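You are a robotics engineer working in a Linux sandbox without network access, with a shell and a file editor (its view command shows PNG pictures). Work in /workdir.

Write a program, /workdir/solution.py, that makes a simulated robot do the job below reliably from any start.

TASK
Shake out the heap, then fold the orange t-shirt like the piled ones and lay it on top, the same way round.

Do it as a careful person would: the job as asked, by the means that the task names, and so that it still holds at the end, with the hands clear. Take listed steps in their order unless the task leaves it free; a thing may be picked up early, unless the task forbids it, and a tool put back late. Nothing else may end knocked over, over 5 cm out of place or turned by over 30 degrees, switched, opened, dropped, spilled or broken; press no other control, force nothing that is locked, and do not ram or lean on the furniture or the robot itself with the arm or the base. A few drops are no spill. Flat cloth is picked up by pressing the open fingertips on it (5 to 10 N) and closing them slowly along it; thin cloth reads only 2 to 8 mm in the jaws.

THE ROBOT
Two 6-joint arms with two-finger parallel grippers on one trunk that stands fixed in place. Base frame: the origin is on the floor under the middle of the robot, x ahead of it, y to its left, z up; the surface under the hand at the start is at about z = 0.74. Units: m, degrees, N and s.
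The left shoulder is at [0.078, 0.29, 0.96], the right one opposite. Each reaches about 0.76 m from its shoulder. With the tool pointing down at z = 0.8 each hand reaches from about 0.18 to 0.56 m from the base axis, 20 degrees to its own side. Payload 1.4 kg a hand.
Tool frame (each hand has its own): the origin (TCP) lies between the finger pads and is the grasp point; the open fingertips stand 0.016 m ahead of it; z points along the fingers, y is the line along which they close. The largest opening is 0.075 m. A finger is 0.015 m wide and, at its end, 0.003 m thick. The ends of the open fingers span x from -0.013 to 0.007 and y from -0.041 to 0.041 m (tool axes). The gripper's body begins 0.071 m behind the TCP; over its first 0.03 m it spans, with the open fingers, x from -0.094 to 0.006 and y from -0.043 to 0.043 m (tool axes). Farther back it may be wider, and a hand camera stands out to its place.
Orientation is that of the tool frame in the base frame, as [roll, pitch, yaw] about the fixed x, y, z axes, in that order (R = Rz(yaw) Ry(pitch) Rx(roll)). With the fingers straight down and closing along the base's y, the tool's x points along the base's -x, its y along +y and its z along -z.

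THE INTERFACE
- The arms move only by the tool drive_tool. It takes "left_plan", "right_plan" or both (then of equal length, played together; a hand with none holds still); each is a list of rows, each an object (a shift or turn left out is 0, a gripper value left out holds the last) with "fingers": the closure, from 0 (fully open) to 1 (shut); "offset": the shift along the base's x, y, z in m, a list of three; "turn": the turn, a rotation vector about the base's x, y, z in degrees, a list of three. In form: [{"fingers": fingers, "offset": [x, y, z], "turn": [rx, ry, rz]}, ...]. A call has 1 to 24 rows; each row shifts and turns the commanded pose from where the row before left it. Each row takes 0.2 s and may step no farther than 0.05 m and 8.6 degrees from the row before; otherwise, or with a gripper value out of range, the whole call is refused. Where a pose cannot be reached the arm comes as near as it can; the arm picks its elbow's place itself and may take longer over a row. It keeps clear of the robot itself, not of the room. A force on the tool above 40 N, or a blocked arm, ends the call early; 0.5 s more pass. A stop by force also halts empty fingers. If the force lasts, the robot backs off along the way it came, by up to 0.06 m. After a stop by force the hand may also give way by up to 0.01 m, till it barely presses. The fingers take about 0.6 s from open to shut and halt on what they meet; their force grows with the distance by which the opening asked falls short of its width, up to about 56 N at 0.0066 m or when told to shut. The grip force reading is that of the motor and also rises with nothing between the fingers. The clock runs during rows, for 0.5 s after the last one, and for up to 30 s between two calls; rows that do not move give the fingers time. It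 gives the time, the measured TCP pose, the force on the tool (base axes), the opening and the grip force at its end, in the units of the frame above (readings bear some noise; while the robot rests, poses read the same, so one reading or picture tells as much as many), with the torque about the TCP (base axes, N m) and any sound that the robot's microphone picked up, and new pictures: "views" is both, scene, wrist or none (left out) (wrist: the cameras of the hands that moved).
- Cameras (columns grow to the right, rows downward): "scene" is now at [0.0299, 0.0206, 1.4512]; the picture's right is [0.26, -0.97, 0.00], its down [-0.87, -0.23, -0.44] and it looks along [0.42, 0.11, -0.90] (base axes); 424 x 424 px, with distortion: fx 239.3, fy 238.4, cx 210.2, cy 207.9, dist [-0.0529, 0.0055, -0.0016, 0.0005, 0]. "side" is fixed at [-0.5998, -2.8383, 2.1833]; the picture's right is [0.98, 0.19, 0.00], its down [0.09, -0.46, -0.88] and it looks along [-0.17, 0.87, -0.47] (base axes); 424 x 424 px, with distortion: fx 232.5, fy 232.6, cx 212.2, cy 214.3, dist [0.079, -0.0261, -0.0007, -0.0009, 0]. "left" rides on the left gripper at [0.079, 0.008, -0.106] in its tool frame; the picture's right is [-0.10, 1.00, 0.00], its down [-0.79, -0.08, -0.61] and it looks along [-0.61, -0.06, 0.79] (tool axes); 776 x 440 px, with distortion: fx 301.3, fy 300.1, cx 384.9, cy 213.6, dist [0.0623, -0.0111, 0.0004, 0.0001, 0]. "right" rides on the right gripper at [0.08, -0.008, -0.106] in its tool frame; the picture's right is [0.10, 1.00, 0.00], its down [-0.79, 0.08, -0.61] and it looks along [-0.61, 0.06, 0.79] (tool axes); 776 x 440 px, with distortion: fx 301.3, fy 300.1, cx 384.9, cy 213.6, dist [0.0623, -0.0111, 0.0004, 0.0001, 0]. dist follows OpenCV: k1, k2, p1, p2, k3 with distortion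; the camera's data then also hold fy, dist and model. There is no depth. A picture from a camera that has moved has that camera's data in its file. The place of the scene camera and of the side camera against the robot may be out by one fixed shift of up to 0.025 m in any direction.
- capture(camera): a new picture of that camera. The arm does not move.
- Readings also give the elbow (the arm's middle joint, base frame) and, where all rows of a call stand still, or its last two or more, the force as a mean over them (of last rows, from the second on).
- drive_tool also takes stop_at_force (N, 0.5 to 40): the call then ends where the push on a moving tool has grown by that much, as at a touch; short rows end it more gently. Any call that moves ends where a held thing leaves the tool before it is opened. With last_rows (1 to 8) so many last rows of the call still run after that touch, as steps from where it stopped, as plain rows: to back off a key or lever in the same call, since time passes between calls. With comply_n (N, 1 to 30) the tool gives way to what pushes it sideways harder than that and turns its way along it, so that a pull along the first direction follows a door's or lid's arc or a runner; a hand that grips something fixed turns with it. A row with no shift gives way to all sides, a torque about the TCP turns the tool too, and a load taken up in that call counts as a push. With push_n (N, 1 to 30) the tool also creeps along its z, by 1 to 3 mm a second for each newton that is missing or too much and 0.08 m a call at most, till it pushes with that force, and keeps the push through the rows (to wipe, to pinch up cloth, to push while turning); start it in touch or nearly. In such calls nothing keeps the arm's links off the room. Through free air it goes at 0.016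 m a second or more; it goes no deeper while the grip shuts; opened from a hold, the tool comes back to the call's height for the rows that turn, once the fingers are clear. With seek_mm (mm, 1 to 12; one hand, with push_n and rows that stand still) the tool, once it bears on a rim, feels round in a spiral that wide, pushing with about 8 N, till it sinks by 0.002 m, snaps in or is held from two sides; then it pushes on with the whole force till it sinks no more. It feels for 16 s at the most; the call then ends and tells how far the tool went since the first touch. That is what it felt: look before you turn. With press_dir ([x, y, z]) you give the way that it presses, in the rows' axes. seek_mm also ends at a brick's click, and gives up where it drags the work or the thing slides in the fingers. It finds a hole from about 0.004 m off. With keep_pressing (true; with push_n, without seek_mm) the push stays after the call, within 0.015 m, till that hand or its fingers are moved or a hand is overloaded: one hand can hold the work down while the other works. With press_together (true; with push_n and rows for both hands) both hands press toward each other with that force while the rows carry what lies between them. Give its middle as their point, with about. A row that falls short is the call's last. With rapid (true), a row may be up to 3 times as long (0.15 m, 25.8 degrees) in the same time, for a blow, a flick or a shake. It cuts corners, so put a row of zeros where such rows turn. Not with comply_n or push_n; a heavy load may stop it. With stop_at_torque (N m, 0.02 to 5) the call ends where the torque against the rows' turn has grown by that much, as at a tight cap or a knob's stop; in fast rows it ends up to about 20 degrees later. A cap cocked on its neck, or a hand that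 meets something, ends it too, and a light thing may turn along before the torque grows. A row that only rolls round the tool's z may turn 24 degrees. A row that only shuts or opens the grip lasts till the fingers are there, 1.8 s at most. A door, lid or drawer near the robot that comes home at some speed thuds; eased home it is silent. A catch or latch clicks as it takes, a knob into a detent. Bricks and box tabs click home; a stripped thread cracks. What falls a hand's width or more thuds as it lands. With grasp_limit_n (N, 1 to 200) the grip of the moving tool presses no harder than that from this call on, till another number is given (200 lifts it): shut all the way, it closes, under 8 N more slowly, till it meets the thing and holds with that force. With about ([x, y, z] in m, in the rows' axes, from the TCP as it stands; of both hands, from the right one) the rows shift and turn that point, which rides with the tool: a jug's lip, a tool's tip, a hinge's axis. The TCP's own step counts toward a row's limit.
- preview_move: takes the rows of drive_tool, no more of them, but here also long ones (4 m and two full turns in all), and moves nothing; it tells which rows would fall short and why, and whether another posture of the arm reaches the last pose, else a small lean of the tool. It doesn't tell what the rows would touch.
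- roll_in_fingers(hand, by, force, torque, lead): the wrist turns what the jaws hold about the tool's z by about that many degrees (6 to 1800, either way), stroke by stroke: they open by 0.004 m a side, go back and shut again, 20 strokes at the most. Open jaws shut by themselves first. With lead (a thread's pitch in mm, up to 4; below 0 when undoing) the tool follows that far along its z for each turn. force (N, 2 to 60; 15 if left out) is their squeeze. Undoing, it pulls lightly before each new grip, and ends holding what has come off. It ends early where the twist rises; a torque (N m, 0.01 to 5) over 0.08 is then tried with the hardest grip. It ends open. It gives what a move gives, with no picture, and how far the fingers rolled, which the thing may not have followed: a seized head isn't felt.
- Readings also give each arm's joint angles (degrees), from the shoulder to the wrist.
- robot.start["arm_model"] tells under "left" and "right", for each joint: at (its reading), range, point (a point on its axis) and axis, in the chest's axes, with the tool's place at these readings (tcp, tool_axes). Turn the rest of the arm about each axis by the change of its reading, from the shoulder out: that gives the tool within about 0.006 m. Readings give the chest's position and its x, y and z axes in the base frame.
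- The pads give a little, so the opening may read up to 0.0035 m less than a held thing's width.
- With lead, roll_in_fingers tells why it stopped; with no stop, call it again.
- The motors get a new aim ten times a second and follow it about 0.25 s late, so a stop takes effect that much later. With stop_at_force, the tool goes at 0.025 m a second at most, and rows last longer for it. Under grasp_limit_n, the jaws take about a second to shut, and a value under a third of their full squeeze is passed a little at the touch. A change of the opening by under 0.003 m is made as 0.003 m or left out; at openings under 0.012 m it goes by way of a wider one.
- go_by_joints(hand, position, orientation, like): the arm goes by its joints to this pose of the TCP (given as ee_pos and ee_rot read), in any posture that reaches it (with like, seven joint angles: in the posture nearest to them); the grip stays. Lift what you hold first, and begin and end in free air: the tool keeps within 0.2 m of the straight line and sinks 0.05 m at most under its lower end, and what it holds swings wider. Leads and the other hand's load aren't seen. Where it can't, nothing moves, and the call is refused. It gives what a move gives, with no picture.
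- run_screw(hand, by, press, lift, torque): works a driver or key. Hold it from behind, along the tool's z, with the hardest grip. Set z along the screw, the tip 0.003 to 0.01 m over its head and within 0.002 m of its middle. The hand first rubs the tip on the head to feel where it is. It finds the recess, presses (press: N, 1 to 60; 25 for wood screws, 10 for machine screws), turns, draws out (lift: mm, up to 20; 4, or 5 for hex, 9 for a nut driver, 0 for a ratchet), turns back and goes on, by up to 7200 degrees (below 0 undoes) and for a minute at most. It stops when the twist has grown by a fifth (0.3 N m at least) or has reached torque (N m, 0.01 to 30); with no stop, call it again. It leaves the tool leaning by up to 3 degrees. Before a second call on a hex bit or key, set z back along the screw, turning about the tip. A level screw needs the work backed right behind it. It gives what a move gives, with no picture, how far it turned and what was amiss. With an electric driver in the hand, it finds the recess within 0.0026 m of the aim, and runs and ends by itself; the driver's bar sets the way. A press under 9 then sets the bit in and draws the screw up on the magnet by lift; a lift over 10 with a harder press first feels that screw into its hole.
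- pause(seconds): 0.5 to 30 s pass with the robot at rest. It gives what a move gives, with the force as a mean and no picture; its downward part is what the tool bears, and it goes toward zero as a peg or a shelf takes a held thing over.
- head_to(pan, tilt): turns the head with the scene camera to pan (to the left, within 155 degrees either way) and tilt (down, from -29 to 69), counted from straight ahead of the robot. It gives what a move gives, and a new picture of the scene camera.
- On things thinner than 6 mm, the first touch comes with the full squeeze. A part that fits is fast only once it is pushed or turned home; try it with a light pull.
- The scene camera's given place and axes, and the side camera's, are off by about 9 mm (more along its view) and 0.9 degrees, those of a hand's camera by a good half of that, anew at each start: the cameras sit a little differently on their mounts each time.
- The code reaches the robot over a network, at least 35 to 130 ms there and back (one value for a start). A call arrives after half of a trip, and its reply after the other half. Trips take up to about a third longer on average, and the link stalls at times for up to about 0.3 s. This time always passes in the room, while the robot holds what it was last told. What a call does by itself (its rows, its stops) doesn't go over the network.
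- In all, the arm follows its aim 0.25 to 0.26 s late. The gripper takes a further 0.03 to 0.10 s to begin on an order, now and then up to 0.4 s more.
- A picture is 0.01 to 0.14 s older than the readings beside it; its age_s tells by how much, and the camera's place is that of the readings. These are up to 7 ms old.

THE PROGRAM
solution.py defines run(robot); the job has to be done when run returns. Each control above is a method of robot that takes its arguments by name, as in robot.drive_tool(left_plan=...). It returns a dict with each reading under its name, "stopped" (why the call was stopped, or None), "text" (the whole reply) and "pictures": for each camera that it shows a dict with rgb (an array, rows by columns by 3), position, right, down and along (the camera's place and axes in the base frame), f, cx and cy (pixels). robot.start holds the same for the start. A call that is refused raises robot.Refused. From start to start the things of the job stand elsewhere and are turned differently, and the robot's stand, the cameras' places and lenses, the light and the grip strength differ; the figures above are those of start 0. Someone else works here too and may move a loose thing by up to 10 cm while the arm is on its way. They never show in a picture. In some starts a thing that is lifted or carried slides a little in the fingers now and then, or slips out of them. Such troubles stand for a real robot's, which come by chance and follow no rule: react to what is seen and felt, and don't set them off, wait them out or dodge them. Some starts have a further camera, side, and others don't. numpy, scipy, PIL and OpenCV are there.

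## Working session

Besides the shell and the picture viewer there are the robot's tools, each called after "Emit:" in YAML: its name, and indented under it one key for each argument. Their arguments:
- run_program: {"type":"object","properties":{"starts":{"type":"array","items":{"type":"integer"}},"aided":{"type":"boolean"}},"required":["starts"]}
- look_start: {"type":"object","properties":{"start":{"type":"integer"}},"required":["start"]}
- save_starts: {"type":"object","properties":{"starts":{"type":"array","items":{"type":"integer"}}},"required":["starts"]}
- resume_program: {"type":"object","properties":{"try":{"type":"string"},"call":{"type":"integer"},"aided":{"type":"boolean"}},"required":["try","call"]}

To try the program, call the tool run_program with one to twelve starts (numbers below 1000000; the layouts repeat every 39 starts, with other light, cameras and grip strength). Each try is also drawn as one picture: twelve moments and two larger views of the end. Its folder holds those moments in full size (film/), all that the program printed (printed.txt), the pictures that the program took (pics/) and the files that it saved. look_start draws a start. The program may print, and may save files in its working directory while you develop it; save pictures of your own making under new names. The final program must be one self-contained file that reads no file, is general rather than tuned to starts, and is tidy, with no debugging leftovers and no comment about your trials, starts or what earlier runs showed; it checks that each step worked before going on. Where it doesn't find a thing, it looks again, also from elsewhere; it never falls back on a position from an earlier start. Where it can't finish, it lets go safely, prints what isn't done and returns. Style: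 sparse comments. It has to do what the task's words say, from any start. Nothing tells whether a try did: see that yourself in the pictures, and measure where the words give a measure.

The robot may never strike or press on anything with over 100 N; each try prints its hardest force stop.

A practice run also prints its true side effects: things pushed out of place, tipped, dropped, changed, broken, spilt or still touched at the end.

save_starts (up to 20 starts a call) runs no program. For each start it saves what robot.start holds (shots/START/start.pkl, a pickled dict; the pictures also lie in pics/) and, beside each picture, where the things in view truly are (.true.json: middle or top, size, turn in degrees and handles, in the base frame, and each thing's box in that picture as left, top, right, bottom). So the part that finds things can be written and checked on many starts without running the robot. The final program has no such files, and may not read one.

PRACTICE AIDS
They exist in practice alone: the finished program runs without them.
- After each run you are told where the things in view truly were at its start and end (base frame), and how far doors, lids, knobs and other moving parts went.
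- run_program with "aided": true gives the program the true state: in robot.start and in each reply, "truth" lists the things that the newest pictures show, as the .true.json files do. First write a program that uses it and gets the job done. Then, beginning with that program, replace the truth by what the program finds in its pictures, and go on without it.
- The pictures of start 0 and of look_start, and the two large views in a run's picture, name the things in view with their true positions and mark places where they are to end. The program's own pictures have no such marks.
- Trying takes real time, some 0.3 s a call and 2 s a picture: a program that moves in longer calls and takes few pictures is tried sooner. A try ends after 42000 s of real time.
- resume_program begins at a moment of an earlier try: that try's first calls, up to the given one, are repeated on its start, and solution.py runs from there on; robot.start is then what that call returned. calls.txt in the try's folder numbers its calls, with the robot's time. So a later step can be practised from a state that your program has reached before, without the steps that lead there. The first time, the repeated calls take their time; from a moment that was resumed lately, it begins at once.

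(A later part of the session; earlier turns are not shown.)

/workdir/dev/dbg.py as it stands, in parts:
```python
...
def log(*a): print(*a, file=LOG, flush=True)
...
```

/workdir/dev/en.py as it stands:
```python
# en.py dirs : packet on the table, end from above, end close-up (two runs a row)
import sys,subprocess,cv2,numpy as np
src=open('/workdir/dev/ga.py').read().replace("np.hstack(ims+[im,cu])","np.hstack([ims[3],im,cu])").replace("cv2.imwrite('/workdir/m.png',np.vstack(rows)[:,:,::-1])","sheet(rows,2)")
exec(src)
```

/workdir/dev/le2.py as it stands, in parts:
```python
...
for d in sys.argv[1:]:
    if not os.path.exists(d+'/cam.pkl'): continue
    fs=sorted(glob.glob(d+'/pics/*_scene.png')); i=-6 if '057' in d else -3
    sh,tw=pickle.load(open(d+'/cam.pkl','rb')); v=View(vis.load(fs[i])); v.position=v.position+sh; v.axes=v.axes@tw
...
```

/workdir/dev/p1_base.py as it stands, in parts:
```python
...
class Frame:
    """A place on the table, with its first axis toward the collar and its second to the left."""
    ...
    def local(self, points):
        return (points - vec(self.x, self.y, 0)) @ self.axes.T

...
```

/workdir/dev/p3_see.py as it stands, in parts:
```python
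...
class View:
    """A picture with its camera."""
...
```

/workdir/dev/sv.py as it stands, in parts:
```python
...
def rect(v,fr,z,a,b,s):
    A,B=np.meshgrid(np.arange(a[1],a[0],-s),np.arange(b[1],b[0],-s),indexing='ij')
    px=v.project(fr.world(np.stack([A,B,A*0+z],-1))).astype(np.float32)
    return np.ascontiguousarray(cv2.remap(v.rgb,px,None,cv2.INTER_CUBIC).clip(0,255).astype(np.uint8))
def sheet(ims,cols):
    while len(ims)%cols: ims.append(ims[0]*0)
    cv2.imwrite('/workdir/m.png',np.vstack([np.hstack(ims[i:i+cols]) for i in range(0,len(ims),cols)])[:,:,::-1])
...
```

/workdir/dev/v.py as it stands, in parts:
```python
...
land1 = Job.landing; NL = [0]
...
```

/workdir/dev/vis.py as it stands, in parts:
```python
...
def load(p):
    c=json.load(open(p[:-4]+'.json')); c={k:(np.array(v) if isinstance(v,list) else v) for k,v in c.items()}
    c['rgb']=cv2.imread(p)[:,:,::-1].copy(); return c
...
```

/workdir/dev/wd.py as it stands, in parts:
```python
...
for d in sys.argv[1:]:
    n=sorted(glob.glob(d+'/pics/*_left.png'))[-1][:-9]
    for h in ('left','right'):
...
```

View /workdir/m.png

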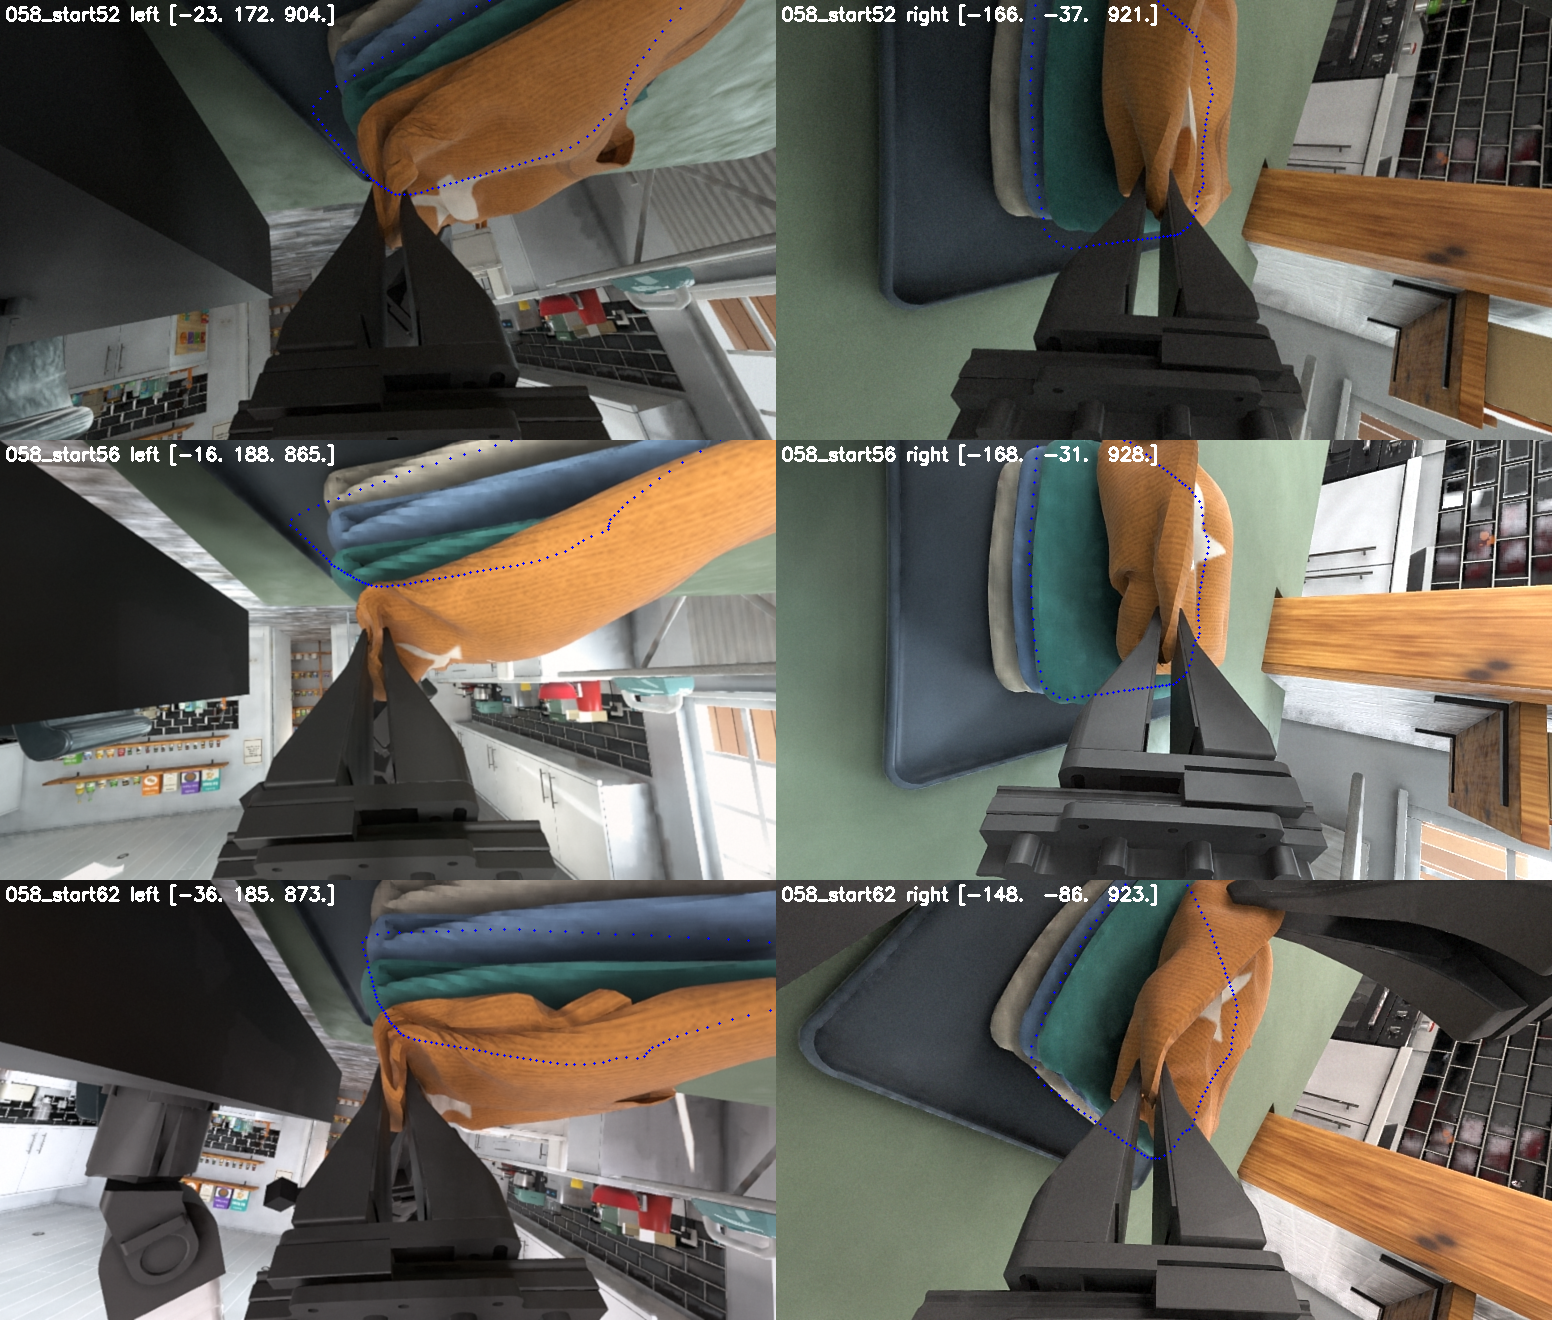

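```bash
cd /workdir; for n in 52 56 62 63 64 69; do ls runs/058_start$n/pics | tail -12 | tr '\n' ' '; echo; done; cat dev/sv.py; cat dev/vis.py | head -30; grep -A40 "stack>swing" runs/058_start52/log.txt | cut -c1-230 | head -50
```

```text
100_scene.json 100_scene.png 105_scene.json 105_scene.png 119_scene.json 119_scene.png 120_right.json 120_right.png 121_right.json 121_right.png 122_scene.json 122_scene.png 
102_scene.json 102_scene.png 107_scene.json 107_scene.png 121_scene.json 121_scene.png 122_right.json 122_right.png 123_right.json 123_right.png 124_scene.json 124_scene.png 
106_scene.json 106_scene.png 112_scene.json 112_scene.png 126_scene.json 126_scene.png 127_right.json 127_right.png 128_right.json 128_right.png 129_scene.json 129_scene.png 
103_scene.json 103_scene.png 108_scene.json 108_scene.png 122_scene.json 122_scene.png 123_right.json 123_right.png 124_right.json 124_right.png 125_scene.json 125_scene.png 
105_scene.json 105_scene.png 110_scene.json 110_scene.png 124_scene.json 124_scene.png 125_right.json 125_right.png 126_right.json 126_right.png 127_scene.json 127_scene.png 
101_scene.json 101_scene.png 106_scene.json 106_scene.png 120_scene.json 120_scene.png 121_right.json 121_right.png 122_right.json 122_right.png 123_scene.json 123_scene.png 
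# sv.py mode idx cols dirs : calibrated top views; mode t (table) or p (pile)
import sys,glob,re
exec(''.join(open(f'/workdir/dev/{n}.py').read() for n in('p1_base','p2_arm','p3_see')))
def load(f):
    d=np.load(f); v=View.__new__(View)
    for k in d: setattr(v,k,d[k])
    v.rgb=v.rgb.astype(np.float32)+3; return v
def rect(v,fr,z,a,b,s):
    A,B=np.meshgrid(np.arange(a[1],a[0],-s),np.arange(b[1],b[0],-s),indexing='ij')
    px=v.project(fr.world(np.stack([A,B,A*0+z],-1))).astype(np.float32)
    return np.ascontiguousarray(cv2.remap(v.rgb,px,None,cv2.INTER_CUBIC).clip(0,255).astype(np.uint8))
def sheet(ims,cols):
    while len(ims)%cols: ims.append(ims[0]*0)
    cv2.imwrite('/workdir/m.png',np.vstack([np.hstack(ims[i:i+cols]) for i in range(0,len(ims),cols)])[:,:,::-1])
if __name__=='__main__':
    mode=sys.argv[1]; idx=eval(sys.argv[2]+','); ims=[]
    for d in sys.argv[4:]:
        fs=sorted(glob.glob(d+'/see*.npz'))
        for i in idx:
            f=fs[min(i,len(fs)-1)]; v=load(f)
            im=rect(v,Frame(0,0,0),.746,(.2,.7),(-.16,.38),.0015)
            cv2.putText(im,d.split('start')[-1]+':'+f[-7:-4],(2,12),0,.45,(255,255,0),1); ims.append(im)
    sheet(ims,int(sys.argv[3]))
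import numpy as np, cv2, json
def load(p):
    c=json.load(open(p[:-4]+'.json')); c={k:(np.array(v) if isinstance(v,list) else v) for k,v in c.items()}
    c['rgb']=cv2.imread(p)[:,:,::-1].copy(); return c
def project(c,P):
    d=np.asarray(P,float)-c['position']; z=d@c['along']; x=d@c['right']/z; y=d@c['down']/z
    k1,k2,p1,p2,k3=c['dist']; r=x*x+y*y; g=1+k1*r+k2*r*r
    u=c['f']*(x*g+2*p1*x*y+p2*(r+2*x*x))+c['cx']; v=c['fy']*(y*g+p1*(r+2*y*y)+2*p2*x*y)+c['cy']
    bad=(z<=0)|(r>3.2)
    return np.stack([np.where(bad,-9,u),np.where(bad,-9,v)],-1)
def top(c,z=.743,x=(.12,.75),y=(-.6,.45),s=.001):
    X,Y=np.meshgrid(np.arange(x[1],x[0],-s),np.arange(y[1],y[0],-s),indexing='ij')
    uv=project(c,np.stack([X,Y,np.full_like(X,z)],-1)).astype(np.float32)
    return cv2.remap(c['rgb'],uv[...,0],uv[...,1],cv2.INTER_CUBIC)
def grid(im,x,y,s):
    im=im.copy()
    for v in np.arange(np.ceil(x[0]*20)/20,x[1],.05):
        r=int(round((x[1]-v)/s)); im[r:r+1,::4]=255; cv2.putText(im,'%.2f'%v,(2,r-2),0,.35,(255,255,0),1)
    for v in np.arange(np.ceil(y[0]*20)/20,y[1],.05):
        r=int(round((y[1]-v)/s)); im[::4,r:r+1]=255; cv2.putText(im,'%.2f'%v,(r+2,10),0,.35,(255,255,0),1)
    return im
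if __name__=='__main__':
    import sys
    x=(.12,.72);y=(-.55,.4);s=.001
    ims=[grid(top(load(f),.745,x,y,s),x,y,s) for f in sys.argv[1:]]
    if len(ims)%2 and len(ims)>1: ims.append(ims[0]*0)
    out=ims[0] if len(ims)==1 else np.vstack([np.hstack(ims[i:i+2]) for i in range(0,len(ims),2)])
    cv2.imwrite('/workdir/m.png',out[:,:,::-1])
080 stack>swing>carry            t=205/2492 | l [0.348 0.114 0.978] e[ 0 -1 -7] F[-1  0 -1] g0.0076 | r [0.346 0.024 0.98 ] e[-2 -2 -6] F[ 0 -1 -2] g0.0074
      T c [0.341, 0.077, 0.931] top 1.01 open 0.11 neck [0.355, 0.062, 0.842] own [[0.329, 0.102, 0.853], [0.33, 0.063, 0.848], [0.355, 0.106, 0.899], [0.324, 0.08, 0.923]] pile (0.324 -0.296 27.0) corners [[0.298, 0.132, 0.867], 
081 stack>drape>swing>carry      t=209/2635 | l [ 0.352 -0.224  0.985] e[ 3 -1  1] F[-2  9 -2] g0.0072 | r [ 0.393 -0.3    0.986] e[-6  2 -1] F[-3  5 -1] g0.0074
      T c [0.37, -0.256, 0.936] top 1.0 open 0.11 neck [0.397, -0.26, 0.856] own [[0.36, -0.246, 0.854], [0.385, -0.268, 0.849], [0.37, -0.218, 0.909], [0.359, -0.262, 0.924]] pile (0.324 -0.296 27.0) corners [[0.315, -0.217, 0.99
082 stack>drape>swing>carry      t=213/2788 | l [ 0.249 -0.278  0.841] e[ 4 -2  8] F[ 1 -4  0] g0.0072 | r [ 0.295 -0.354  0.839] e[0 1 5] F[0 3 2] g0.0074
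      T c [0.299, -0.296, 0.823] top 0.866 open 0.24 neck [0.379, -0.267, 0.806] own [[0.345, -0.252, 0.816], [0.373, -0.277, 0.807], [0.309, -0.25, 0.827], [0.3, -0.294, 0.809]] pile (0.324 -0.296 27.0) corners [[0.229, -0.263, 0
       landing [0. 0.]
083 stack>drape                  t=214/2834 | l [ 0.246 -0.276  0.843] e[1 0 1] F[0 3 0] g0.0302 | r [ 0.294 -0.353  0.843] e[-1  2 -1] F[ 1 -2 -4] g0.0304
084 stack>drape>let_go           t=215/2858 | l [ 0.245 -0.276  0.843] e[0 0 1] F[-1  5 -1] g0.0302 | r [ 0.294 -0.353  0.843] e[-1  2 -1] F[ 1  0 -2] g0.0304
085 stack>drape>let_go           t=217/2907 | l [ 0.231 -0.233  0.938] e[  1   0 -10] F[ 1 -4 -1] g0.0302 | r [ 0.287 -0.408  0.929] e[-2  2 -4] F[ 1  1 -2] g0.0304
086 look>park>travel             t=222/2912 | l [0.252 0.521 0.96 ] e[2 1 0] F[2 2 2] g0.0302 | r [ 0.2   -0.579  0.976] e[ 0  1 -4] F[ 1 -1  0] g0.0304
087 look                         t=0/2912
      T c [0.296, -0.297, 0.818] top 0.842 open 0.27 neck [0.38, -0.268, 0.806] own [[0.345, -0.252, 0.816], [0.374, -0.277, 0.808], [0.311, -0.248, 0.826], [0.3, -0.294, 0.809]] pile (0.324 -0.296 27.0) corners [[0.202, -0.275, 0
    see: pile (0.317 -0.298 26.7) state 6 area 0.0302 | pile err [-7.  2.] -0.3
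088 pat>travel                   t=225/2915 | r [ 0.296 -0.308  0.921] e[0 0 0] F[4 0 1] g0.0304
089 pat                          t=226/2915 | r [ 0.296 -0.309  0.875] e[0 0 4] F[1 0 2] g0.0564
090 pat                          t=229/2974 | r [ 0.297 -0.309  0.818] e[2 0 7] F[0 1 4] g0.0564
091 pat                          t=230/3013 | r [ 0.29  -0.309  0.868] e[-5 -1 -3] F[-1  0 -3] g0.0564
092 pat                          t=231/3014 | r [ 0.267 -0.304  0.872] e[ 1 -1  1] F[ 5 -1 -1] g0.0564
093 pat                          t=234/3067 | r [ 0.268 -0.303  0.817] e[1 0 6] F[1 0 4] g0.0564
094 pat                          t=236/3105 | r [ 0.263 -0.305  0.869] e[-4 -1 -2] F[ 0  0 -3] g0.0564
095 pat                          t=236/3105 | r [ 0.282 -0.334  0.872] e[-1  1  1] F[ 1  1 -1] g0.0564
096 pat                          t=239/3150 | r [ 0.283 -0.335  0.815] e[1 0 4] F[1 1 3] g0.0564
097 pat                          t=241/3184 | r [ 0.278 -0.334  0.868] e[-4  1 -3] F[-1  1 -2] g0.0564
098 pat                          t=242/3185 | r [ 0.279 -0.334  0.918] e[-3  1 -3] F[-1  1 -2] g0.0564
099 look>park>travel             t=244/3189 | l [0.251 0.52  0.96 ] e[1 0 0] F[2 1 0] g0.0302 | r [ 0.199 -0.579  0.981] e[-1  1  1] F[-4  7 -3] g0.0564
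100 look                         t=0/3190
      T c [0.294, -0.298, 0.816] top 0.836 open 0.28 neck [0.377, -0.268, 0.806] own [[0.344, -0.252, 0.815], [0.373, -0.277, 0.807], [0.309, -0.249, 0.823], [0.3, -0.294, 0.81]] pile (0.324 -0.296 27.0) corners [[0.196, -0.279, 0
    see: pile (0.317 -0.298 26.7) state 6 area 0.0304 | pile err [-7.  2.] -0.3
101 _run_code>closeup>travel     t=247/3192 | r [ 0.298 -0.306  0.922] e[1 4 2] F[5 0 1] g0.0750
      T c [0.294, -0.298, 0.816] top 0.836 open 0.28 neck [0.377, -0.268, 0.806] own [[0.344, -0.252, 0.815], [0.373, -0.277, 0.807], [0.309, -0.249, 0.823], [0.3, -0.294, 0.81]] pile (0.324 -0.296 27.0) corners [[0.196, -0.279, 0
102 _run_code>closeup>travel     t=249/3195 | r [ 0.342 -0.399  0.896] e[-1 -1  6] F[0 0 1] g0.0750
      T c [0.294, -0.298, 0.816] top 0.836 open 0.28 neck [0.377, -0.268, 0.806] own [[0.344, -0.252, 0.815], [0.373, -0.277, 0.807], [0.309, -0.249, 0.823], [0.3, -0.294, 0.81]] pile (0.324 -0.296 27.0) corners [[0.196, -0.279, 0
103 closeup>park>travel          t=253/3198 | l [0.251 0.52  0.96 ] e[1 0 0] F[2 2 0] g0.0302 | r [ 0.201 -0.578  0.982] e[1 2 2] F[1 0 1] g0.0750
      T c [0.294, -0.298, 0.816] top 0.836 open 0.28 neck [0.377, -0.268, 0.806] own [[0.344, -0.252, 0.815], [0.373, -0.277, 0.807], [0.309, -0.249, 0.823], [0.3, -0.294, 0.81]] pile (0.324 -0.296 27.0) corners [[0.196, -0.279, 0
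```

```bash
cd /workdir; cat > dev/le3.py <<'E'
import sys,glob,re,pickle,os,json
sys.path.insert(0,'/workdir/dev'); from sv import *
import vis
ims=[]
for d in sys.argv[1:]:
    fs=sorted(glob.glob(d+'/pics/*_scene.png'))
    # last landing picture = the one before the look
    sh,tw=pickle.load(open(d+'/cam.pkl','rb'))
    fr=Frame(*pickle.load(open(d+'/land1.pkl','rb'))['pile'])
    lefts=sorted(glob.glob(d+'/pics/*_left.png'))
    n=int(lefts[-1].split('/')[-1][:3])
    cand=[f for f in fs if int(f.split('/')[-1][:3])<=n+2]
    for f in (cand[-2],cand[-1],fs[-2]):
        v=View(vis.load(f)); v.position=v.position+sh; v.axes=v.axes@tw
        s=.4/260; im=rect(v,fr,.815,(-.2,.2),(-.2,.2),s)[:260,:260].copy()
        cv2.rectangle(im,(int((.2-.0815)/s),int((.2-.089)/s)),(int((.2+.0815)/s),int((.2+.089)/s)),(0,255,255),1)
        cv2.putText(im,d.split('start')[-1]+' '+f.split('/')[-1][:3],(2,12),0,.45,(255,255,0),1); ims.append(im)
sheet(ims,6)
E
python3 dev/le3.py runs/058_start{52,56,62,63,64,69}
```

```text
(no output)
```

View /workdir/m.png

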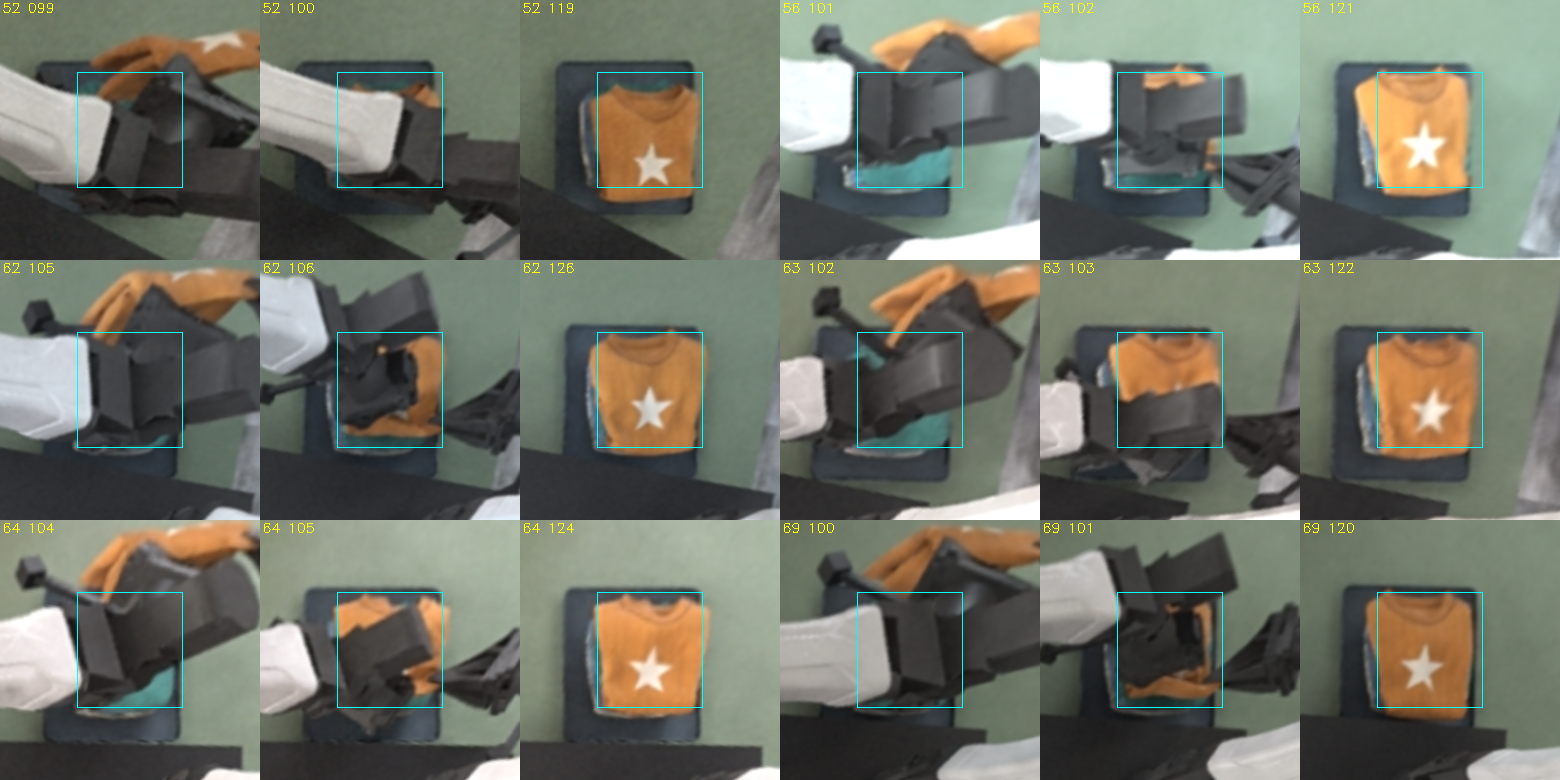

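```bash
cd /workdir; cat dev/hg.py; python3 dev/hg.py runs/058_start{42,45,49,52,56,60,62,63,64,69,70}; for n in 42 45 49 52 56 60 62 63 64 69 70; do echo $n; grep "see:" runs/058_start$n/log.txt | grep -E "state [45]" | cut -c1-150; tail -1 runs/058_start$n/printed.txt; done
```

```text
# hg.py dirs : from the fingertips to the neck: on the table, hanging, draped, end
import sys,re,numpy as np,ast
sys.path.insert(0,'/workdir/dev'); from sv import *
def g(T,k): return np.array(ast.literal_eval(re.search(k+r' (\[\[.*?\]\]|\[.*?\])',T).group(1)))
def pts(l): return np.array([m.split() for m in re.findall(r'\| [lr] \[([^\]]*)\]',l)],float)
print('run      len  tip-edge tip-neck | hang | first drape: tips neck diff | end neck fold len  hem')
for d in sys.argv[1:]:
    L=open(d+'/log.txt').read().split('\n')
    try:
        i=[i for i,l in enumerate(L) if 'stack>gather' in l][-1]
        j=[k for k in range(i) if ' box ' in L[k]][-1]; m=re.search(r'box \((\S+) (\S+) (\S+)\) (\S+) x',L[j]); f=Frame(*map(float,m.groups()[:3])); ln=float(m.group(4))
        tip=f.local(pts(L[i]).mean(0))[0]; nk=f.local(g(L[j-1],'neck'))[0]
        T=[k for k in range(i,len(L)) if ' T c' in L[k]]
        hang=pts(L[T[0]-1])[:,2].mean()-g(L[T[0]],'neck')[2]
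        k=[k for k in T if 'landing' in L[k+1]][0]; p=Frame(*map(float,re.search(r'pile \(([^)]*)\)',L[k]).group(1).split()))
        t1=p.local(pts(L[k-1]).mean(0))[0]; n1=p.local(g(L[k],'neck'))[0]
        e=[k for k in T if 'look' in L[k-1]][0]; c=p.local(g(L[e],'corners'))[:,0]; n2=p.local(g(L[e],'neck'))[0]
        print('%-8s %3.0f  %4.0f %4.0f | %4.0f | %4.0f %4.0f %4.0f | %4.0f %4.0f %4.0f %4.0f'%(d[5:].replace('_start','/'),*(1e3*np.array([ln,ln/2-tip,tip-nk,hang,t1,n1,n1-t1,n2,c.min(),n2-c.min(),p.local(g(L[e],'own')[:2])[:,0].mean()]))),L[k+1].split('landing')[1],'(%.2f %.2f %d)'%(p.x,p.y,p.angle),re.findall(r'g(0\.\d+)',L[i]))
    except Exception as x: pass
run      len  tip-edge tip-neck | hang | first drape: tips neck diff | end neck fold len  hem
058/42   176    31  133 |  142 |  -50   68  119 |   89  -82  171   62  [-13.  14.] (0.33 -0.29 -3) ['0.0088', '0.0070']
058/45   175    29  134 |  145 |  -55   80  135 |   93  -67  160   64  [-11.  31.] (0.34 -0.26 0) ['0.0067', '0.0063']
058/49   180    29  136 |  149 |  -56   78  135 |   95  -76  171   40  [-13.  28.] (0.37 -0.25 1) ['0.0078', '0.0066']
058/52   175    31  123 |  137 |  -55   62  118 |   63  -99  162   46  [0. 0.] (0.32 -0.30 27) ['0.0080', '0.0078']
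058/56   179    26  140 |  166 |  -61   90  151 |   93  -87  181   28  [0. 0.] (0.33 -0.38 18) ['0.0068', '0.0068']
058/60   174    28  134 |  153 |  -53   92  146 |   93  -79  172   52  [4. 7.] (0.36 -0.36 -10) ['0.0081', '0.0081']
058/62   181    29  137 |  155 |  -62   84  146 |   85  -89  174   35  [0. 0.] (0.30 -0.24 9) ['0.0078', '0.0067']
058/63   180    26  137 |  154 |  -57   84  142 |   84  -88  172   38  [0. 0.] (0.34 -0.40 10) ['0.0074', '0.0078']
058/64   181    28  138 |  154 |  -58   71  129 |   73  -89  162   40  [0. 0.] (0.31 -0.29 1) ['0.0077', '0.0070']
058/69   186    27  145 |  163 |  -62   86  148 |   87  -95  182   25  [0. 0.] (0.28 -0.33 3) ['0.0070', '0.0066']
058/70   188    26  144 |  156 |  -63   78  142 |   92  -92  184   25  [-7. 15.] (0.34 -0.21 11) ['0.0084', '0.0070']
42
    see: pile (0.326 -0.293 -1.7) state 4 area 0.0443 box (0.435 0.056 0.8) 0.336 x 0.136 | pile err [-1. -0.] 1.3
    see: pile (0.326 -0.293 -1.7) state 5 area 0.0255 box (0.351 0.055 1.4) 0.176 x 0.154 | pile err [-1.  0.] 1.3
END c [-2.  2.] top 0.841 neck [84.  6.]
45
    see: pile (0.344 -0.263 -0.1) state 4 area 0.0478 box (0.439 0.057 9.3) 0.338 x 0.146 | pile err [-0.  1.] -0.1
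    see: pile (0.344 -0.263 0.7) state 5 area 0.0267 box (0.354 0.042 6.8) 0.175 x 0.158 | pile err [-0.  1.] 0.7
END c [4. 7.] top 0.84 neck [92. -3.]
49
    see: pile (0.364 -0.250 2.4) state 4 area 0.0449 box (0.442 0.071 6.3) 0.342 x 0.137 | pile err [-4. -1.] 1.4
    see: pile (0.365 -0.250 2.4) state 5 area 0.0265 box (0.358 0.062 6.2) 0.178 x 0.154 | pile err [-3. -1.] 1.4
    see: pile (0.365 -0.250 2.5) state 5 area 0.0261 box (0.352 0.067 11.3) 0.180 x 0.155 | pile err [-3. -1.] 1.5
END c [-5.  3.] top 0.837 neck [93. 11.]
52
    see: pile (0.317 -0.297 26.6) state 4 area 0.0465 box (0.450 0.061 0.7) 0.348 x 0.140 | pile err [-6.  2.] -0.4
    see: pile (0.317 -0.298 26.7) state 5 area 0.0260 box (0.359 0.059 0.7) 0.175 x 0.156 | pile err [-7.  2.] -0.3
END c [-28.  12.] top 0.836 neck [60.  1.]
56
    see: pile (0.314 -0.380 17.5) state 4 area 0.0427 box (0.444 0.051 4.5) 0.339 x 0.130 | pile err [-11.   0.] -0.5
    see: pile (0.314 -0.380 17.6) state 5 area 0.0256 box (0.360 0.044 3.2) 0.179 x 0.146 | pile err [-11.   0.] -0.4
END c [-15.  19.] top 0.841 neck [88. 24.]
60
    see: pile (0.350 -0.359 -7.5) state 4 area 0.0451 box (0.417 0.045 3.8) 0.332 x 0.143 | pile err [-7. -2.] 2.5
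    see: pile (0.350 -0.359 -7.7) state 5 area 0.0266 box (0.334 0.038 1.3) 0.174 x 0.159 | pile err [-7. -2.] 2.3
END c [-4. 16.] top 0.839 neck [91.  8.]
62
    see: pile (0.288 -0.245 9.9) state 4 area 0.0459 box (0.449 0.075 9.4) 0.337 x 0.142 | pile err [-8. -2.] 0.9
    see: pile (0.288 -0.245 10.1) state 5 area 0.0273 box (0.367 0.061 9.0) 0.181 x 0.158 | pile err [-8. -2.] 1.1
END c [-15.   4.] top 0.842 neck [82.  9.]
63
    see: pile (0.331 -0.401 11.1) state 4 area 0.0451 box (0.428 0.057 3.1) 0.339 x 0.139 | pile err [-4. -0.] 1.1
    see: pile (0.330 -0.401 11.1) state 5 area 0.0268 box (0.344 0.051 -0.4) 0.180 x 0.155 | pile err [-5. -0.] 1.1
END c [-17.  10.] top 0.838 neck [79.  8.]
64
    see: pile (0.311 -0.290 1.0) state 4 area 0.0466 box (0.446 0.055 6.6) 0.339 x 0.145 | pile err [-3. -1.] 0.0
    see: pile (0.311 -0.290 1.1) state 5 area 0.0280 box (0.365 0.045 4.4) 0.181 x 0.162 | pile err [-3. -1.] 0.1
END c [-14.   3.] top 0.843 neck [72. -5.]
69
    see: pile (0.279 -0.337 3.6) state 4 area 0.0437 box (0.435 0.054 5.4) 0.341 x 0.134 | pile err [-6. -4.] 0.6
    see: pile (0.279 -0.337 3.8) state 5 area 0.0263 box (0.353 0.045 2.5) 0.186 x 0.147 | pile err [-6. -4.] 0.8
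END c [-21.  12.] top 0.838 neck [84. 16.]
70
    see: pile (0.336 -0.212 11.9) state 4 area 0.0455 box (0.444 0.112 7.3) 0.343 x 0.138 | pile err [-8.  1.] 0.9
    see: pile (0.336 -0.212 11.7) state 4 area 0.0454 box (0.444 0.112 7.3) 0.343 x 0.137 | pile err [-8.  1.] 0.7
    see: pile (0.336 -0.212 12.0) state 5 area 0.0274 box (0.363 0.101 7.8) 0.188 x 0.152 | pile err [-8.  1.] 1.0
END c [-16.   5.] top 0.844 neck [90. 14.]
```

```bash
cd /workdir; python3 dev/en.py runs/058_start{52,56,62,63,64,69} && cat dev/fw.py
```

```text
import sys,glob,re,pickle,os
exec(''.join(open(f'/workdir/dev/{n}.py').read() for n in('p1_base','p2_arm','p3_see','p4_job')))
sys.path.insert(0,'/workdir/dev'); import vis
for d in sys.argv[1:]:
    if not os.path.exists(d+'/cam.pkl'): continue
    L=open(d+'/log.txt').read(); fs=sorted(glob.glob(d+'/pics/*_scene.png')); sh,tw=pickle.load(open(d+'/cam.pkl','rb'))
    def vw(f): v=View(vis.load(f)); v.position=v.position+sh; v.axes=v.axes@tw; return v
    j=Job.__new__(Job); j.pile=Frame(*map(float,re.findall(r'see: pile \(([^)]*)\)',L)[-1].split())); j.state=PACKET; j.angle=0
    s=find_star(vw(fs[-2]),j.pile); j.see(vw(fs[-1]))
    cells=j.pile.local(GRID[island((j.scene.cover(ORANGE, PILE_TOP + .008) > 0)&(j.scene.cover(ORANGE, PILE_TOP + .022) > 0))])[:, :2]
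    print(d[5:],None if s is None else (s*1e3).round(),j.state,((np.percentile(cells,[.2,99.8],axis=0)-(FOLDED.min(0),FOLDED.max(0)))*1e3).round().T.ravel(),j.flaws())
```

View /workdir/m.png

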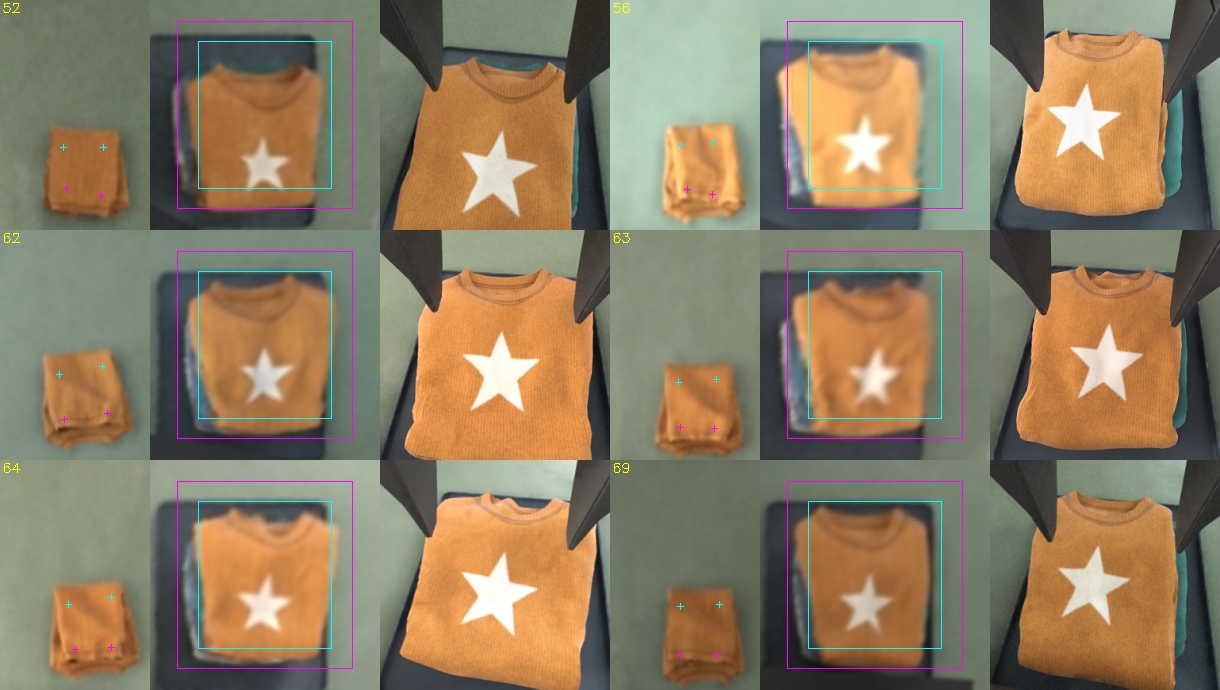

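```bash
cd /workdir; python3 - <<'E'
import pickle
d=pickle.load(open('runs/058_start52/land1.pkl','rb'))
for t in d['truth']: print(t)
E
cat > dev/ee.py <<'E'
# ee.py dirs : end corners in the true pile frame
import sys,re,numpy as np,ast
sys.path.insert(0,'/workdir/dev'); from sv import *
def g(T,k): return np.array(ast.literal_eval(re.search(k+r' (\[\[.*?\]\]|\[.*?\])',T).group(1)))
for d in sys.argv[1:]:
    L=open(d+'/log.txt').read().split('\n'); T=[l for l in L if ' T c' in l]
    if not T: continue
    l=T[-1]; p=Frame(*map(float,re.search(r'pile \(([^)]*)\)',l).group(1).split()))
    c=p.local(g(l,'corners'))[:,:2]*1e3
    land=[x.split('landing')[1] for x in L if 'landing' in x]
    print(d[5:].replace('_start','/'),'c',(p.local(g(l,' c'))[:2]*1e3).round(),'neck',(p.local(g(l,'neck'))[:2]*1e3).round(),c.round().astype(int).tolist(),land)
E
python3 dev/ee.py runs/058_start* runs/057_start*
```

```text
{'name': 'orange baby t-shirt', 'centre': [0.299, -0.296, 0.823], 'corners': [[0.229, -0.263, 0.82], [0.282, -0.377, 0.85], [0.405, -0.338, 0.807], [0.329, -0.196, 0.815]], 'top_z': 0.866, 'own_corners': [[0.345, -0.252, 0.816], [0.373, -0.277, 0.807], [0.309, -0.25, 0.827], [0.3, -0.294, 0.809]], 'lies_open': 0.24, 'neck': [0.379, -0.267, 0.806]}
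{'name': 'folded teal t-shirt', 'centre': [0.324, -0.296, 0.794], 'size': [0.163, 0.178, 0.02], 'yaw': -63.0, 'tilt': 0, 'foot_top_z': [0.784, 0.804]}
{'name': 'folded blue t-shirt', 'centre': [0.325, -0.292, 0.774], 'size': [0.163, 0.178, 0.02], 'yaw': -62.0, 'tilt': 0, 'foot_top_z': [0.762, 0.786]}
{'name': 'folded cream t-shirt', 'centre': [0.325, -0.295, 0.754], 'size': [0.163, 0.178, 0.02], 'yaw': -64.0, 'tilt': 0, 'foot_top_z': [0.742, 0.766]}
{'name': 'clothes tray', 'centre': [0.325, -0.295, 0.746], 'size': [0.23, 0.26, 0.012], 'yaw': -63.0, 'tilt': 0, 'foot_top_z': [0.74, 0.752]}
058/42 c [-2.  2.] neck [84.  6.] [[-88, 60], [-73, -71], [84, -75], [74, 82]] [' [-13.  14.]', ' [1. 2.]']
058/45 c [4. 7.] neck [92. -3.] [[-72, -65], [81, -80], [90, 84], [-64, 71]] [' [-11.  31.]', ' [3. 5.]']
058/49 c [-5.  3.] neck [93. 11.] [[-88, 58], [-82, -58], [89, -76], [74, 88]] [' [-13.  28.]', ' [0. 0.]']
058/52 c [-28.  12.] neck [60.  1.] [[-106, 73], [-100, -56], [54, -76], [50, 87]] [' [0. 0.]']
058/56 c [-15.  19.] neck [88. 24.] [[-96, 69], [-90, -48], [81, -53], [71, 105]] [' [0. 0.]']
058/59 c [ 86. 420.] neck [ 96. 273.] [[-109, 344], [231, 308], [192, 589], [-18, 603]] []
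058/60 c [-4. 16.] neck [91.  8.] [[-85, -60], [72, -78], [81, 101], [-71, 81]] [' [4. 7.]']
058/62 c [-15.   4.] neck [82.  9.] [[-91, 64], [-89, -68], [72, -86], [67, 87]] [' [0. 0.]']
058/63 c [-17.  10.] neck [79.  8.] [[-97, 72], [-90, -56], [73, -69], [70, 90]] [' [0. 0.]']
058/64 c [-14.   3.] neck [72. -5.] [[-94, -62], [61, -89], [68, 84], [-91, 70]] [' [0. 0.]']
058/69 c [-21.  12.] neck [84. 16.] [[-101, 67], [-101, -57], [72, -62], [75, 93]] [' [0. 0.]']
058/70 c [-16.   5.] neck [90. 14.] [[-100, 61], [-91, -59], [86, -73], [71, 90]] [' [-7. 15.]', ' [-2.  5.]']
057/41 c [-4.  6.] neck [ 85. -15.] [[-64, 71], [-98, -36], [64, -78], [95, 71]] [' [ -5. -17.]', ' [ 4. -1.]']
057/43 c [-5.  1.] neck [91.  5.] [[-80, 57], [-86, -61], [84, -74], [79, 89]] [' [-1.  6.]']
057/52 c [-32.  14.] neck [51. -1.] [[-95, 73], [-108, -45], [48, -68], [50, 77]] [' [0. 0.]']
057/59 c [-169.  287.] neck [-153.  225.] [[-213, 229], [-155, 200], [-101, 342], [-229, 369]] []
057/60 c [129. 499.] neck [163. 464.] [[-11, 519], [197, 419], [208, 480], [51, 563]] []
057/61 c [-15.  -6.] neck [98. -5.] [[-103, 52], [-87, -71], [108, -52], [90, 79]] [' [ 14. -25.]', ' [ 6. -7.]']
057/62 c [307. 317.] neck [223. 207.] [[152, 421], [245, 173], [386, 124], [385, 525]] []
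057/63 c [-5.  8.] neck [94. -5.] [[-79, 75], [-90, -51], [85, -73], [89, 80]] [' [0. 3.]']
057/64 c [-19.  -1.] neck [81. -0.] [[-104, 57], [-94, -70], [72, -88], [60, 76]] [' [0. 0.]']
057/65 c [-7.  3.] neck [93.  2.] [[-98, -53], [68, -98], [92, 79], [-87, 67]] [' [0. 0.]']Traceback (most recent call last):
  File "/workdir/dev/ee.py", line 8, in <module>
    l=T[-1]; p=Frame(*map(float,re.search(r'pile \(([^)]*)\)',l).group(1).split()))
                                ^^^^^^^^^^^^^^^^^^^^^^^^^^^^^^^^^^^^^^
AttributeError: 'NoneType' object has no attribute 'group'
```

```bash
cd /workdir; cat > dev/fr.py <<'E'
import sys,re,numpy as np,ast
sys.path.insert(0,'/workdir/dev'); from sv import *
def g(T,k): return np.array(ast.literal_eval(re.search(k+r' (\[\[.*?\]\]|\[.*?\])',T).group(1)))
def box(l): m=re.search(r'box \((\S+) (\S+) (\S+)\) (\S+) x',l); return Frame(*map(float,m.groups()[:3])), float(m.group(4))
R=[]
for d in sys.argv[1:]:
    try:
        L=open(d+'/log.txt').read().split('\n')
        i=[i for i,l in enumerate(L) if 'see:' in l and 'state 5' in l][0]; j=[k for k in range(i) if 'see:' in L[k] and 'state 4' in L[k]][-1]
        p,pl=box(L[i]); s,sl=box(L[j])
        nk=p.local(g(L[i-1],'neck'))[0]; nk0=p.local(g(L[j-1],'neck'))[0]; hem=p.local(g(L[i-1],'own')[:2])[:,0].mean()
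        front=pl/2-p.local(s(-sl/2,0))[0]
        R.append((pl,front,pl/2-nk))
        print('%-8s strip %3.0f packet %3.0f front_est %3.0f | true fold-neck %3.0f fold-hem %3.0f  neck moved %3.0f'%(d[5:].replace('_start','/'),sl*1e3,pl*1e3,front*1e3,(pl/2-nk)*1e3,(pl/2-hem)*1e3,(nk-nk0)*1e3))
    except Exception as x: pass
R=np.array(R)*1e3; print((R[:,0]-R[:,2]).mean(),(R[:,0]-R[:,2]).std(),(R[:,1]-R[:,2]).mean(),(R[:,1]-R[:,2]).std())
E
python3 dev/fr.py runs/05[2-8]_start*
```

```text
057/41   strip 339 packet 176 front_est 171 | true fold-neck 167 fold-hem 137  neck moved   0
057/43   strip 332 packet 179 front_est 175 | true fold-neck 166 fold-hem 150  neck moved   0
057/52   strip 343 packet 175 front_est 158 | true fold-neck 143 fold-hem 152  neck moved  -0
057/60   strip 333 packet 175 front_est 172 | true fold-neck 164 fold-hem 139  neck moved   0
057/61   strip 337 packet 198 front_est 194 | true fold-neck 184 fold-hem  95  neck moved   0
057/63   strip 339 packet 184 front_est 180 | true fold-neck 169 fold-hem 151  neck moved   0
057/64   strip 338 packet 187 front_est 183 | true fold-neck 173 fold-hem 132  neck moved   0
057/65   strip 335 packet 186 front_est 182 | true fold-neck 169 fold-hem 131  neck moved   0
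057/68   strip 335 packet 185 front_est 181 | true fold-neck 174 fold-hem 144  neck moved   0
057/69   strip 332 packet 180 front_est 177 | true fold-neck 166 fold-hem 138  neck moved  -0
058/42   strip 336 packet 176 front_est 172 | true fold-neck 164 fold-hem 144  neck moved   0
058/45   strip 338 packet 175 front_est 170 | true fold-neck 163 fold-hem 158  neck moved   1
058/49   strip 342 packet 178 front_est 176 | true fold-neck 165 fold-hem 144  neck moved   0
058/52   strip 348 packet 175 front_est 170 | true fold-neck 154 fold-hem 153  neck moved   2
058/56   strip 339 packet 179 front_est 175 | true fold-neck 166 fold-hem 130  neck moved   1
058/60   strip 332 packet 174 front_est 170 | true fold-neck 161 fold-hem 135  neck moved   0
058/62   strip 337 packet 181 front_est 176 | true fold-neck 166 fold-hem 141  neck moved   0
058/63   strip 339 packet 180 front_est 175 | true fold-neck 163 fold-hem 136  neck moved  -0
058/64   strip 339 packet 181 front_est 178 | true fold-neck 166 fold-hem 135  neck moved   2
058/69   strip 341 packet 186 front_est 181 | true fold-neck 172 fold-hem 141  neck moved  -1
058/70   strip 343 packet 188 front_est 184 | true fold-neck 170 fold-hem 149  neck moved   0
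14.893780742265315 4.5831839665402185 10.170320753835286 2.949526661795095
```

```bash
cd /workdir; cat > dev/ac.py <<'E'
# across offsets of the neck from the hands' middle: table, hanging, over pile, draped
import sys,re,numpy as np,ast
sys.path.insert(0,'/workdir/dev'); from sv import *
def g(T,k): return np.array(ast.literal_eval(re.search(k+r' (\[\[.*?\]\]|\[.*?\])',T).group(1)))
def pts(l): return np.array([m.split() for m in re.findall(r'\| [lr] \[([^\]]*)\]',l)],float)
def hf(l):
    p=pts(l); d=p[0]-p[1]; return Frame(*p.mean(0)[:2],np.degrees(np.arctan2(-d[0],d[1]))),d[2]
for d in sys.argv[1:]:
    L=open(d+'/log.txt').read().split('\n')
    try:
        i=[i for i,l in enumerate(L) if 'stack>gather' in l][-1]
        j=[k for k in range(i) if ' box ' in L[k]][-1]
        f,_=hf(L[i]); s='%-8s table %4.0f %4.0f'%(d[5:].replace('_start','/'),f.local(g(L[j-1],'neck'))[1]*1e3,f.local(g(L[j-1],' c'))[1]*1e3)
        T=[k for k in range(i,len(L)) if ' T c' in L[k] and 'swing' in L[k-1]]
        for k in T[:3]:
            f,dz=hf(L[k-1]); s+=' | n %4.0f c %4.0f dz %3.0f'%(f.local(g(L[k],'neck'))[1]*1e3,f.local(g(L[k],' c'))[1]*1e3,dz*1e3)
        p=Frame(*map(float,re.search(r'pile \(([^)]*)\)',L[k]).group(1).split()))
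        s+=' || pile: hands %4.0f %3.0f° n %4.0f c %4.0f  (%.2f %.2f %d)'%(p.local(f(0,0))[1]*1e3,f.angle-p.angle,p.local(g(L[k],'neck'))[1]*1e3,p.local(g(L[k],' c'))[1]*1e3,p.x,p.y,p.angle)
        print(s)
    except Exception as x: pass
E
python3 dev/ac.py runs/05[0-8]_start*
```

```text
057/41   table   18    9 | n    0 c    6 dz   7 | n  -17 c   -1 dz  10 | n  -27 c   -1 dz   7 || pile: hands    0  -1° n  -30 c   -2  (0.42 -0.26 20)
057/43   table   21   11 | n   17 c   12 dz   3 | n   18 c   12 dz   5 | n    3 c   10 dz   7 || pile: hands  -13   5° n    4 c    1  (0.42 -0.26 13)
057/52   table  -10    0 | n   -1 c   10 dz   4 | n   -3 c   10 dz   6 | n  -10 c    7 dz   7 || pile: hands    5   2° n    0 c   14  (0.32 -0.30 27)
057/61   table  -23   -8 | n  -24 c   -3 dz  -4 | n  -42 c  -10 dz  -1 | n  -34 c  -12 dz   2 || pile: hands   -5   6° n  -22 c  -11  (0.38 -0.24 11)
057/63   table  -10    1 | n   -1 c    5 dz   1 | n  -15 c    2 dz   3 | n   -9 c    4 dz  -3 || pile: hands    1   2° n   -4 c    7  (0.34 -0.40 10)
057/64   table    4    2 | n    2 c    4 dz   7 | n   -4 c    3 dz  10 | n    6 c    5 dz  13 || pile: hands   -4  -0° n    1 c    0  (0.31 -0.29 1)
057/65   table   20    7 | n   18 c   10 dz  -1 | n    6 c    7 dz   6 | n    2 c    7 dz  -9 || pile: hands   -9   5° n    6 c    3  (0.36 -0.41 -13)
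057/68   table    6    9 | n  -15 c    4 dz  -7 | n  -36 c   -1 dz  -4 | n  -26 c    1 dz   2 || pile: hands   -4   5° n  -17 c    2  (0.39 -0.16 14)
057/69   table   -1    8 | n  -12 c    7 dz   2 | n  -15 c    8 dz   4 | n  -14 c    8 dz  10 || pile: hands   -5  -0° n  -19 c    4  (0.28 -0.33 3)
058/42   table   -5   -1 | n    6 c    6 dz  -3 | n   15 c    8 dz  -1 | n    8 c    6 dz   4 || pile: hands   -5   6° n   15 c    4  (0.33 -0.29 -3)
058/45   table   13   10 | n   17 c   13 dz  -3 | n    5 c    9 dz   0 | n   35 c   19 dz   5 || pile: hands   -1  -1° n   31 c   17  (0.34 -0.26 0)
058/49   table   23   12 | n   22 c    9 dz -14 | n   14 c    6 dz -16 | n   26 c    9 dz  -4 || pile: hands   -3   1° n   27 c    7  (0.37 -0.25 1)
058/52   table  -12    1 | n   -7 c    8 dz  -2 | n  -10 c    6 dz  -1 | n  -13 c    3 dz   2 || pile: hands    6   4° n    1 c   11  (0.32 -0.30 27)
058/56   table  -12   -5 | n   -7 c    0 dz  -4 | n  -23 c   -1 dz   1 | n   13 c   10 dz   3 || pile: hands    8   2° n   24 c   20  (0.33 -0.38 18)
058/60   table   14    9 | n    6 c   12 dz   3 | n   -4 c   12 dz   4 | n    4 c   16 dz  -1 || pile: hands   -5   5° n   11 c   15  (0.36 -0.36 -10)
058/62   table   10    7 | n   13 c   11 dz   4 | n    5 c    7 dz   6 | n   -2 c    4 dz   7 || pile: hands   -4   7° n   12 c    6  (0.30 -0.24 9)
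058/63   table    2    4 | n   -9 c    2 dz  -2 | n  -14 c    1 dz   3 | n  -14 c    1 dz   9 || pile: hands    4   7° n    6 c   11  (0.34 -0.40 10)
058/64   table    6    5 | n   -6 c    3 dz  -4 | n   -6 c    4 dz  -1 | n   -6 c    3 dz   4 || pile: hands   -1   2° n   -4 c    3  (0.31 -0.29 1)
058/69   table    4    6 | n    2 c    8 dz   0 | n    5 c   10 dz   8 | n    4 c    8 dz  10 || pile: hands   -1   5° n   17 c   11  (0.28 -0.33 3)
058/70   table    6    2 | n   20 c    7 dz -11 | n   14 c    7 dz -12 | n   33 c    9 dz  -4 || pile: hands   -0  -0° n   32 c    8  (0.34 -0.21 11)
```

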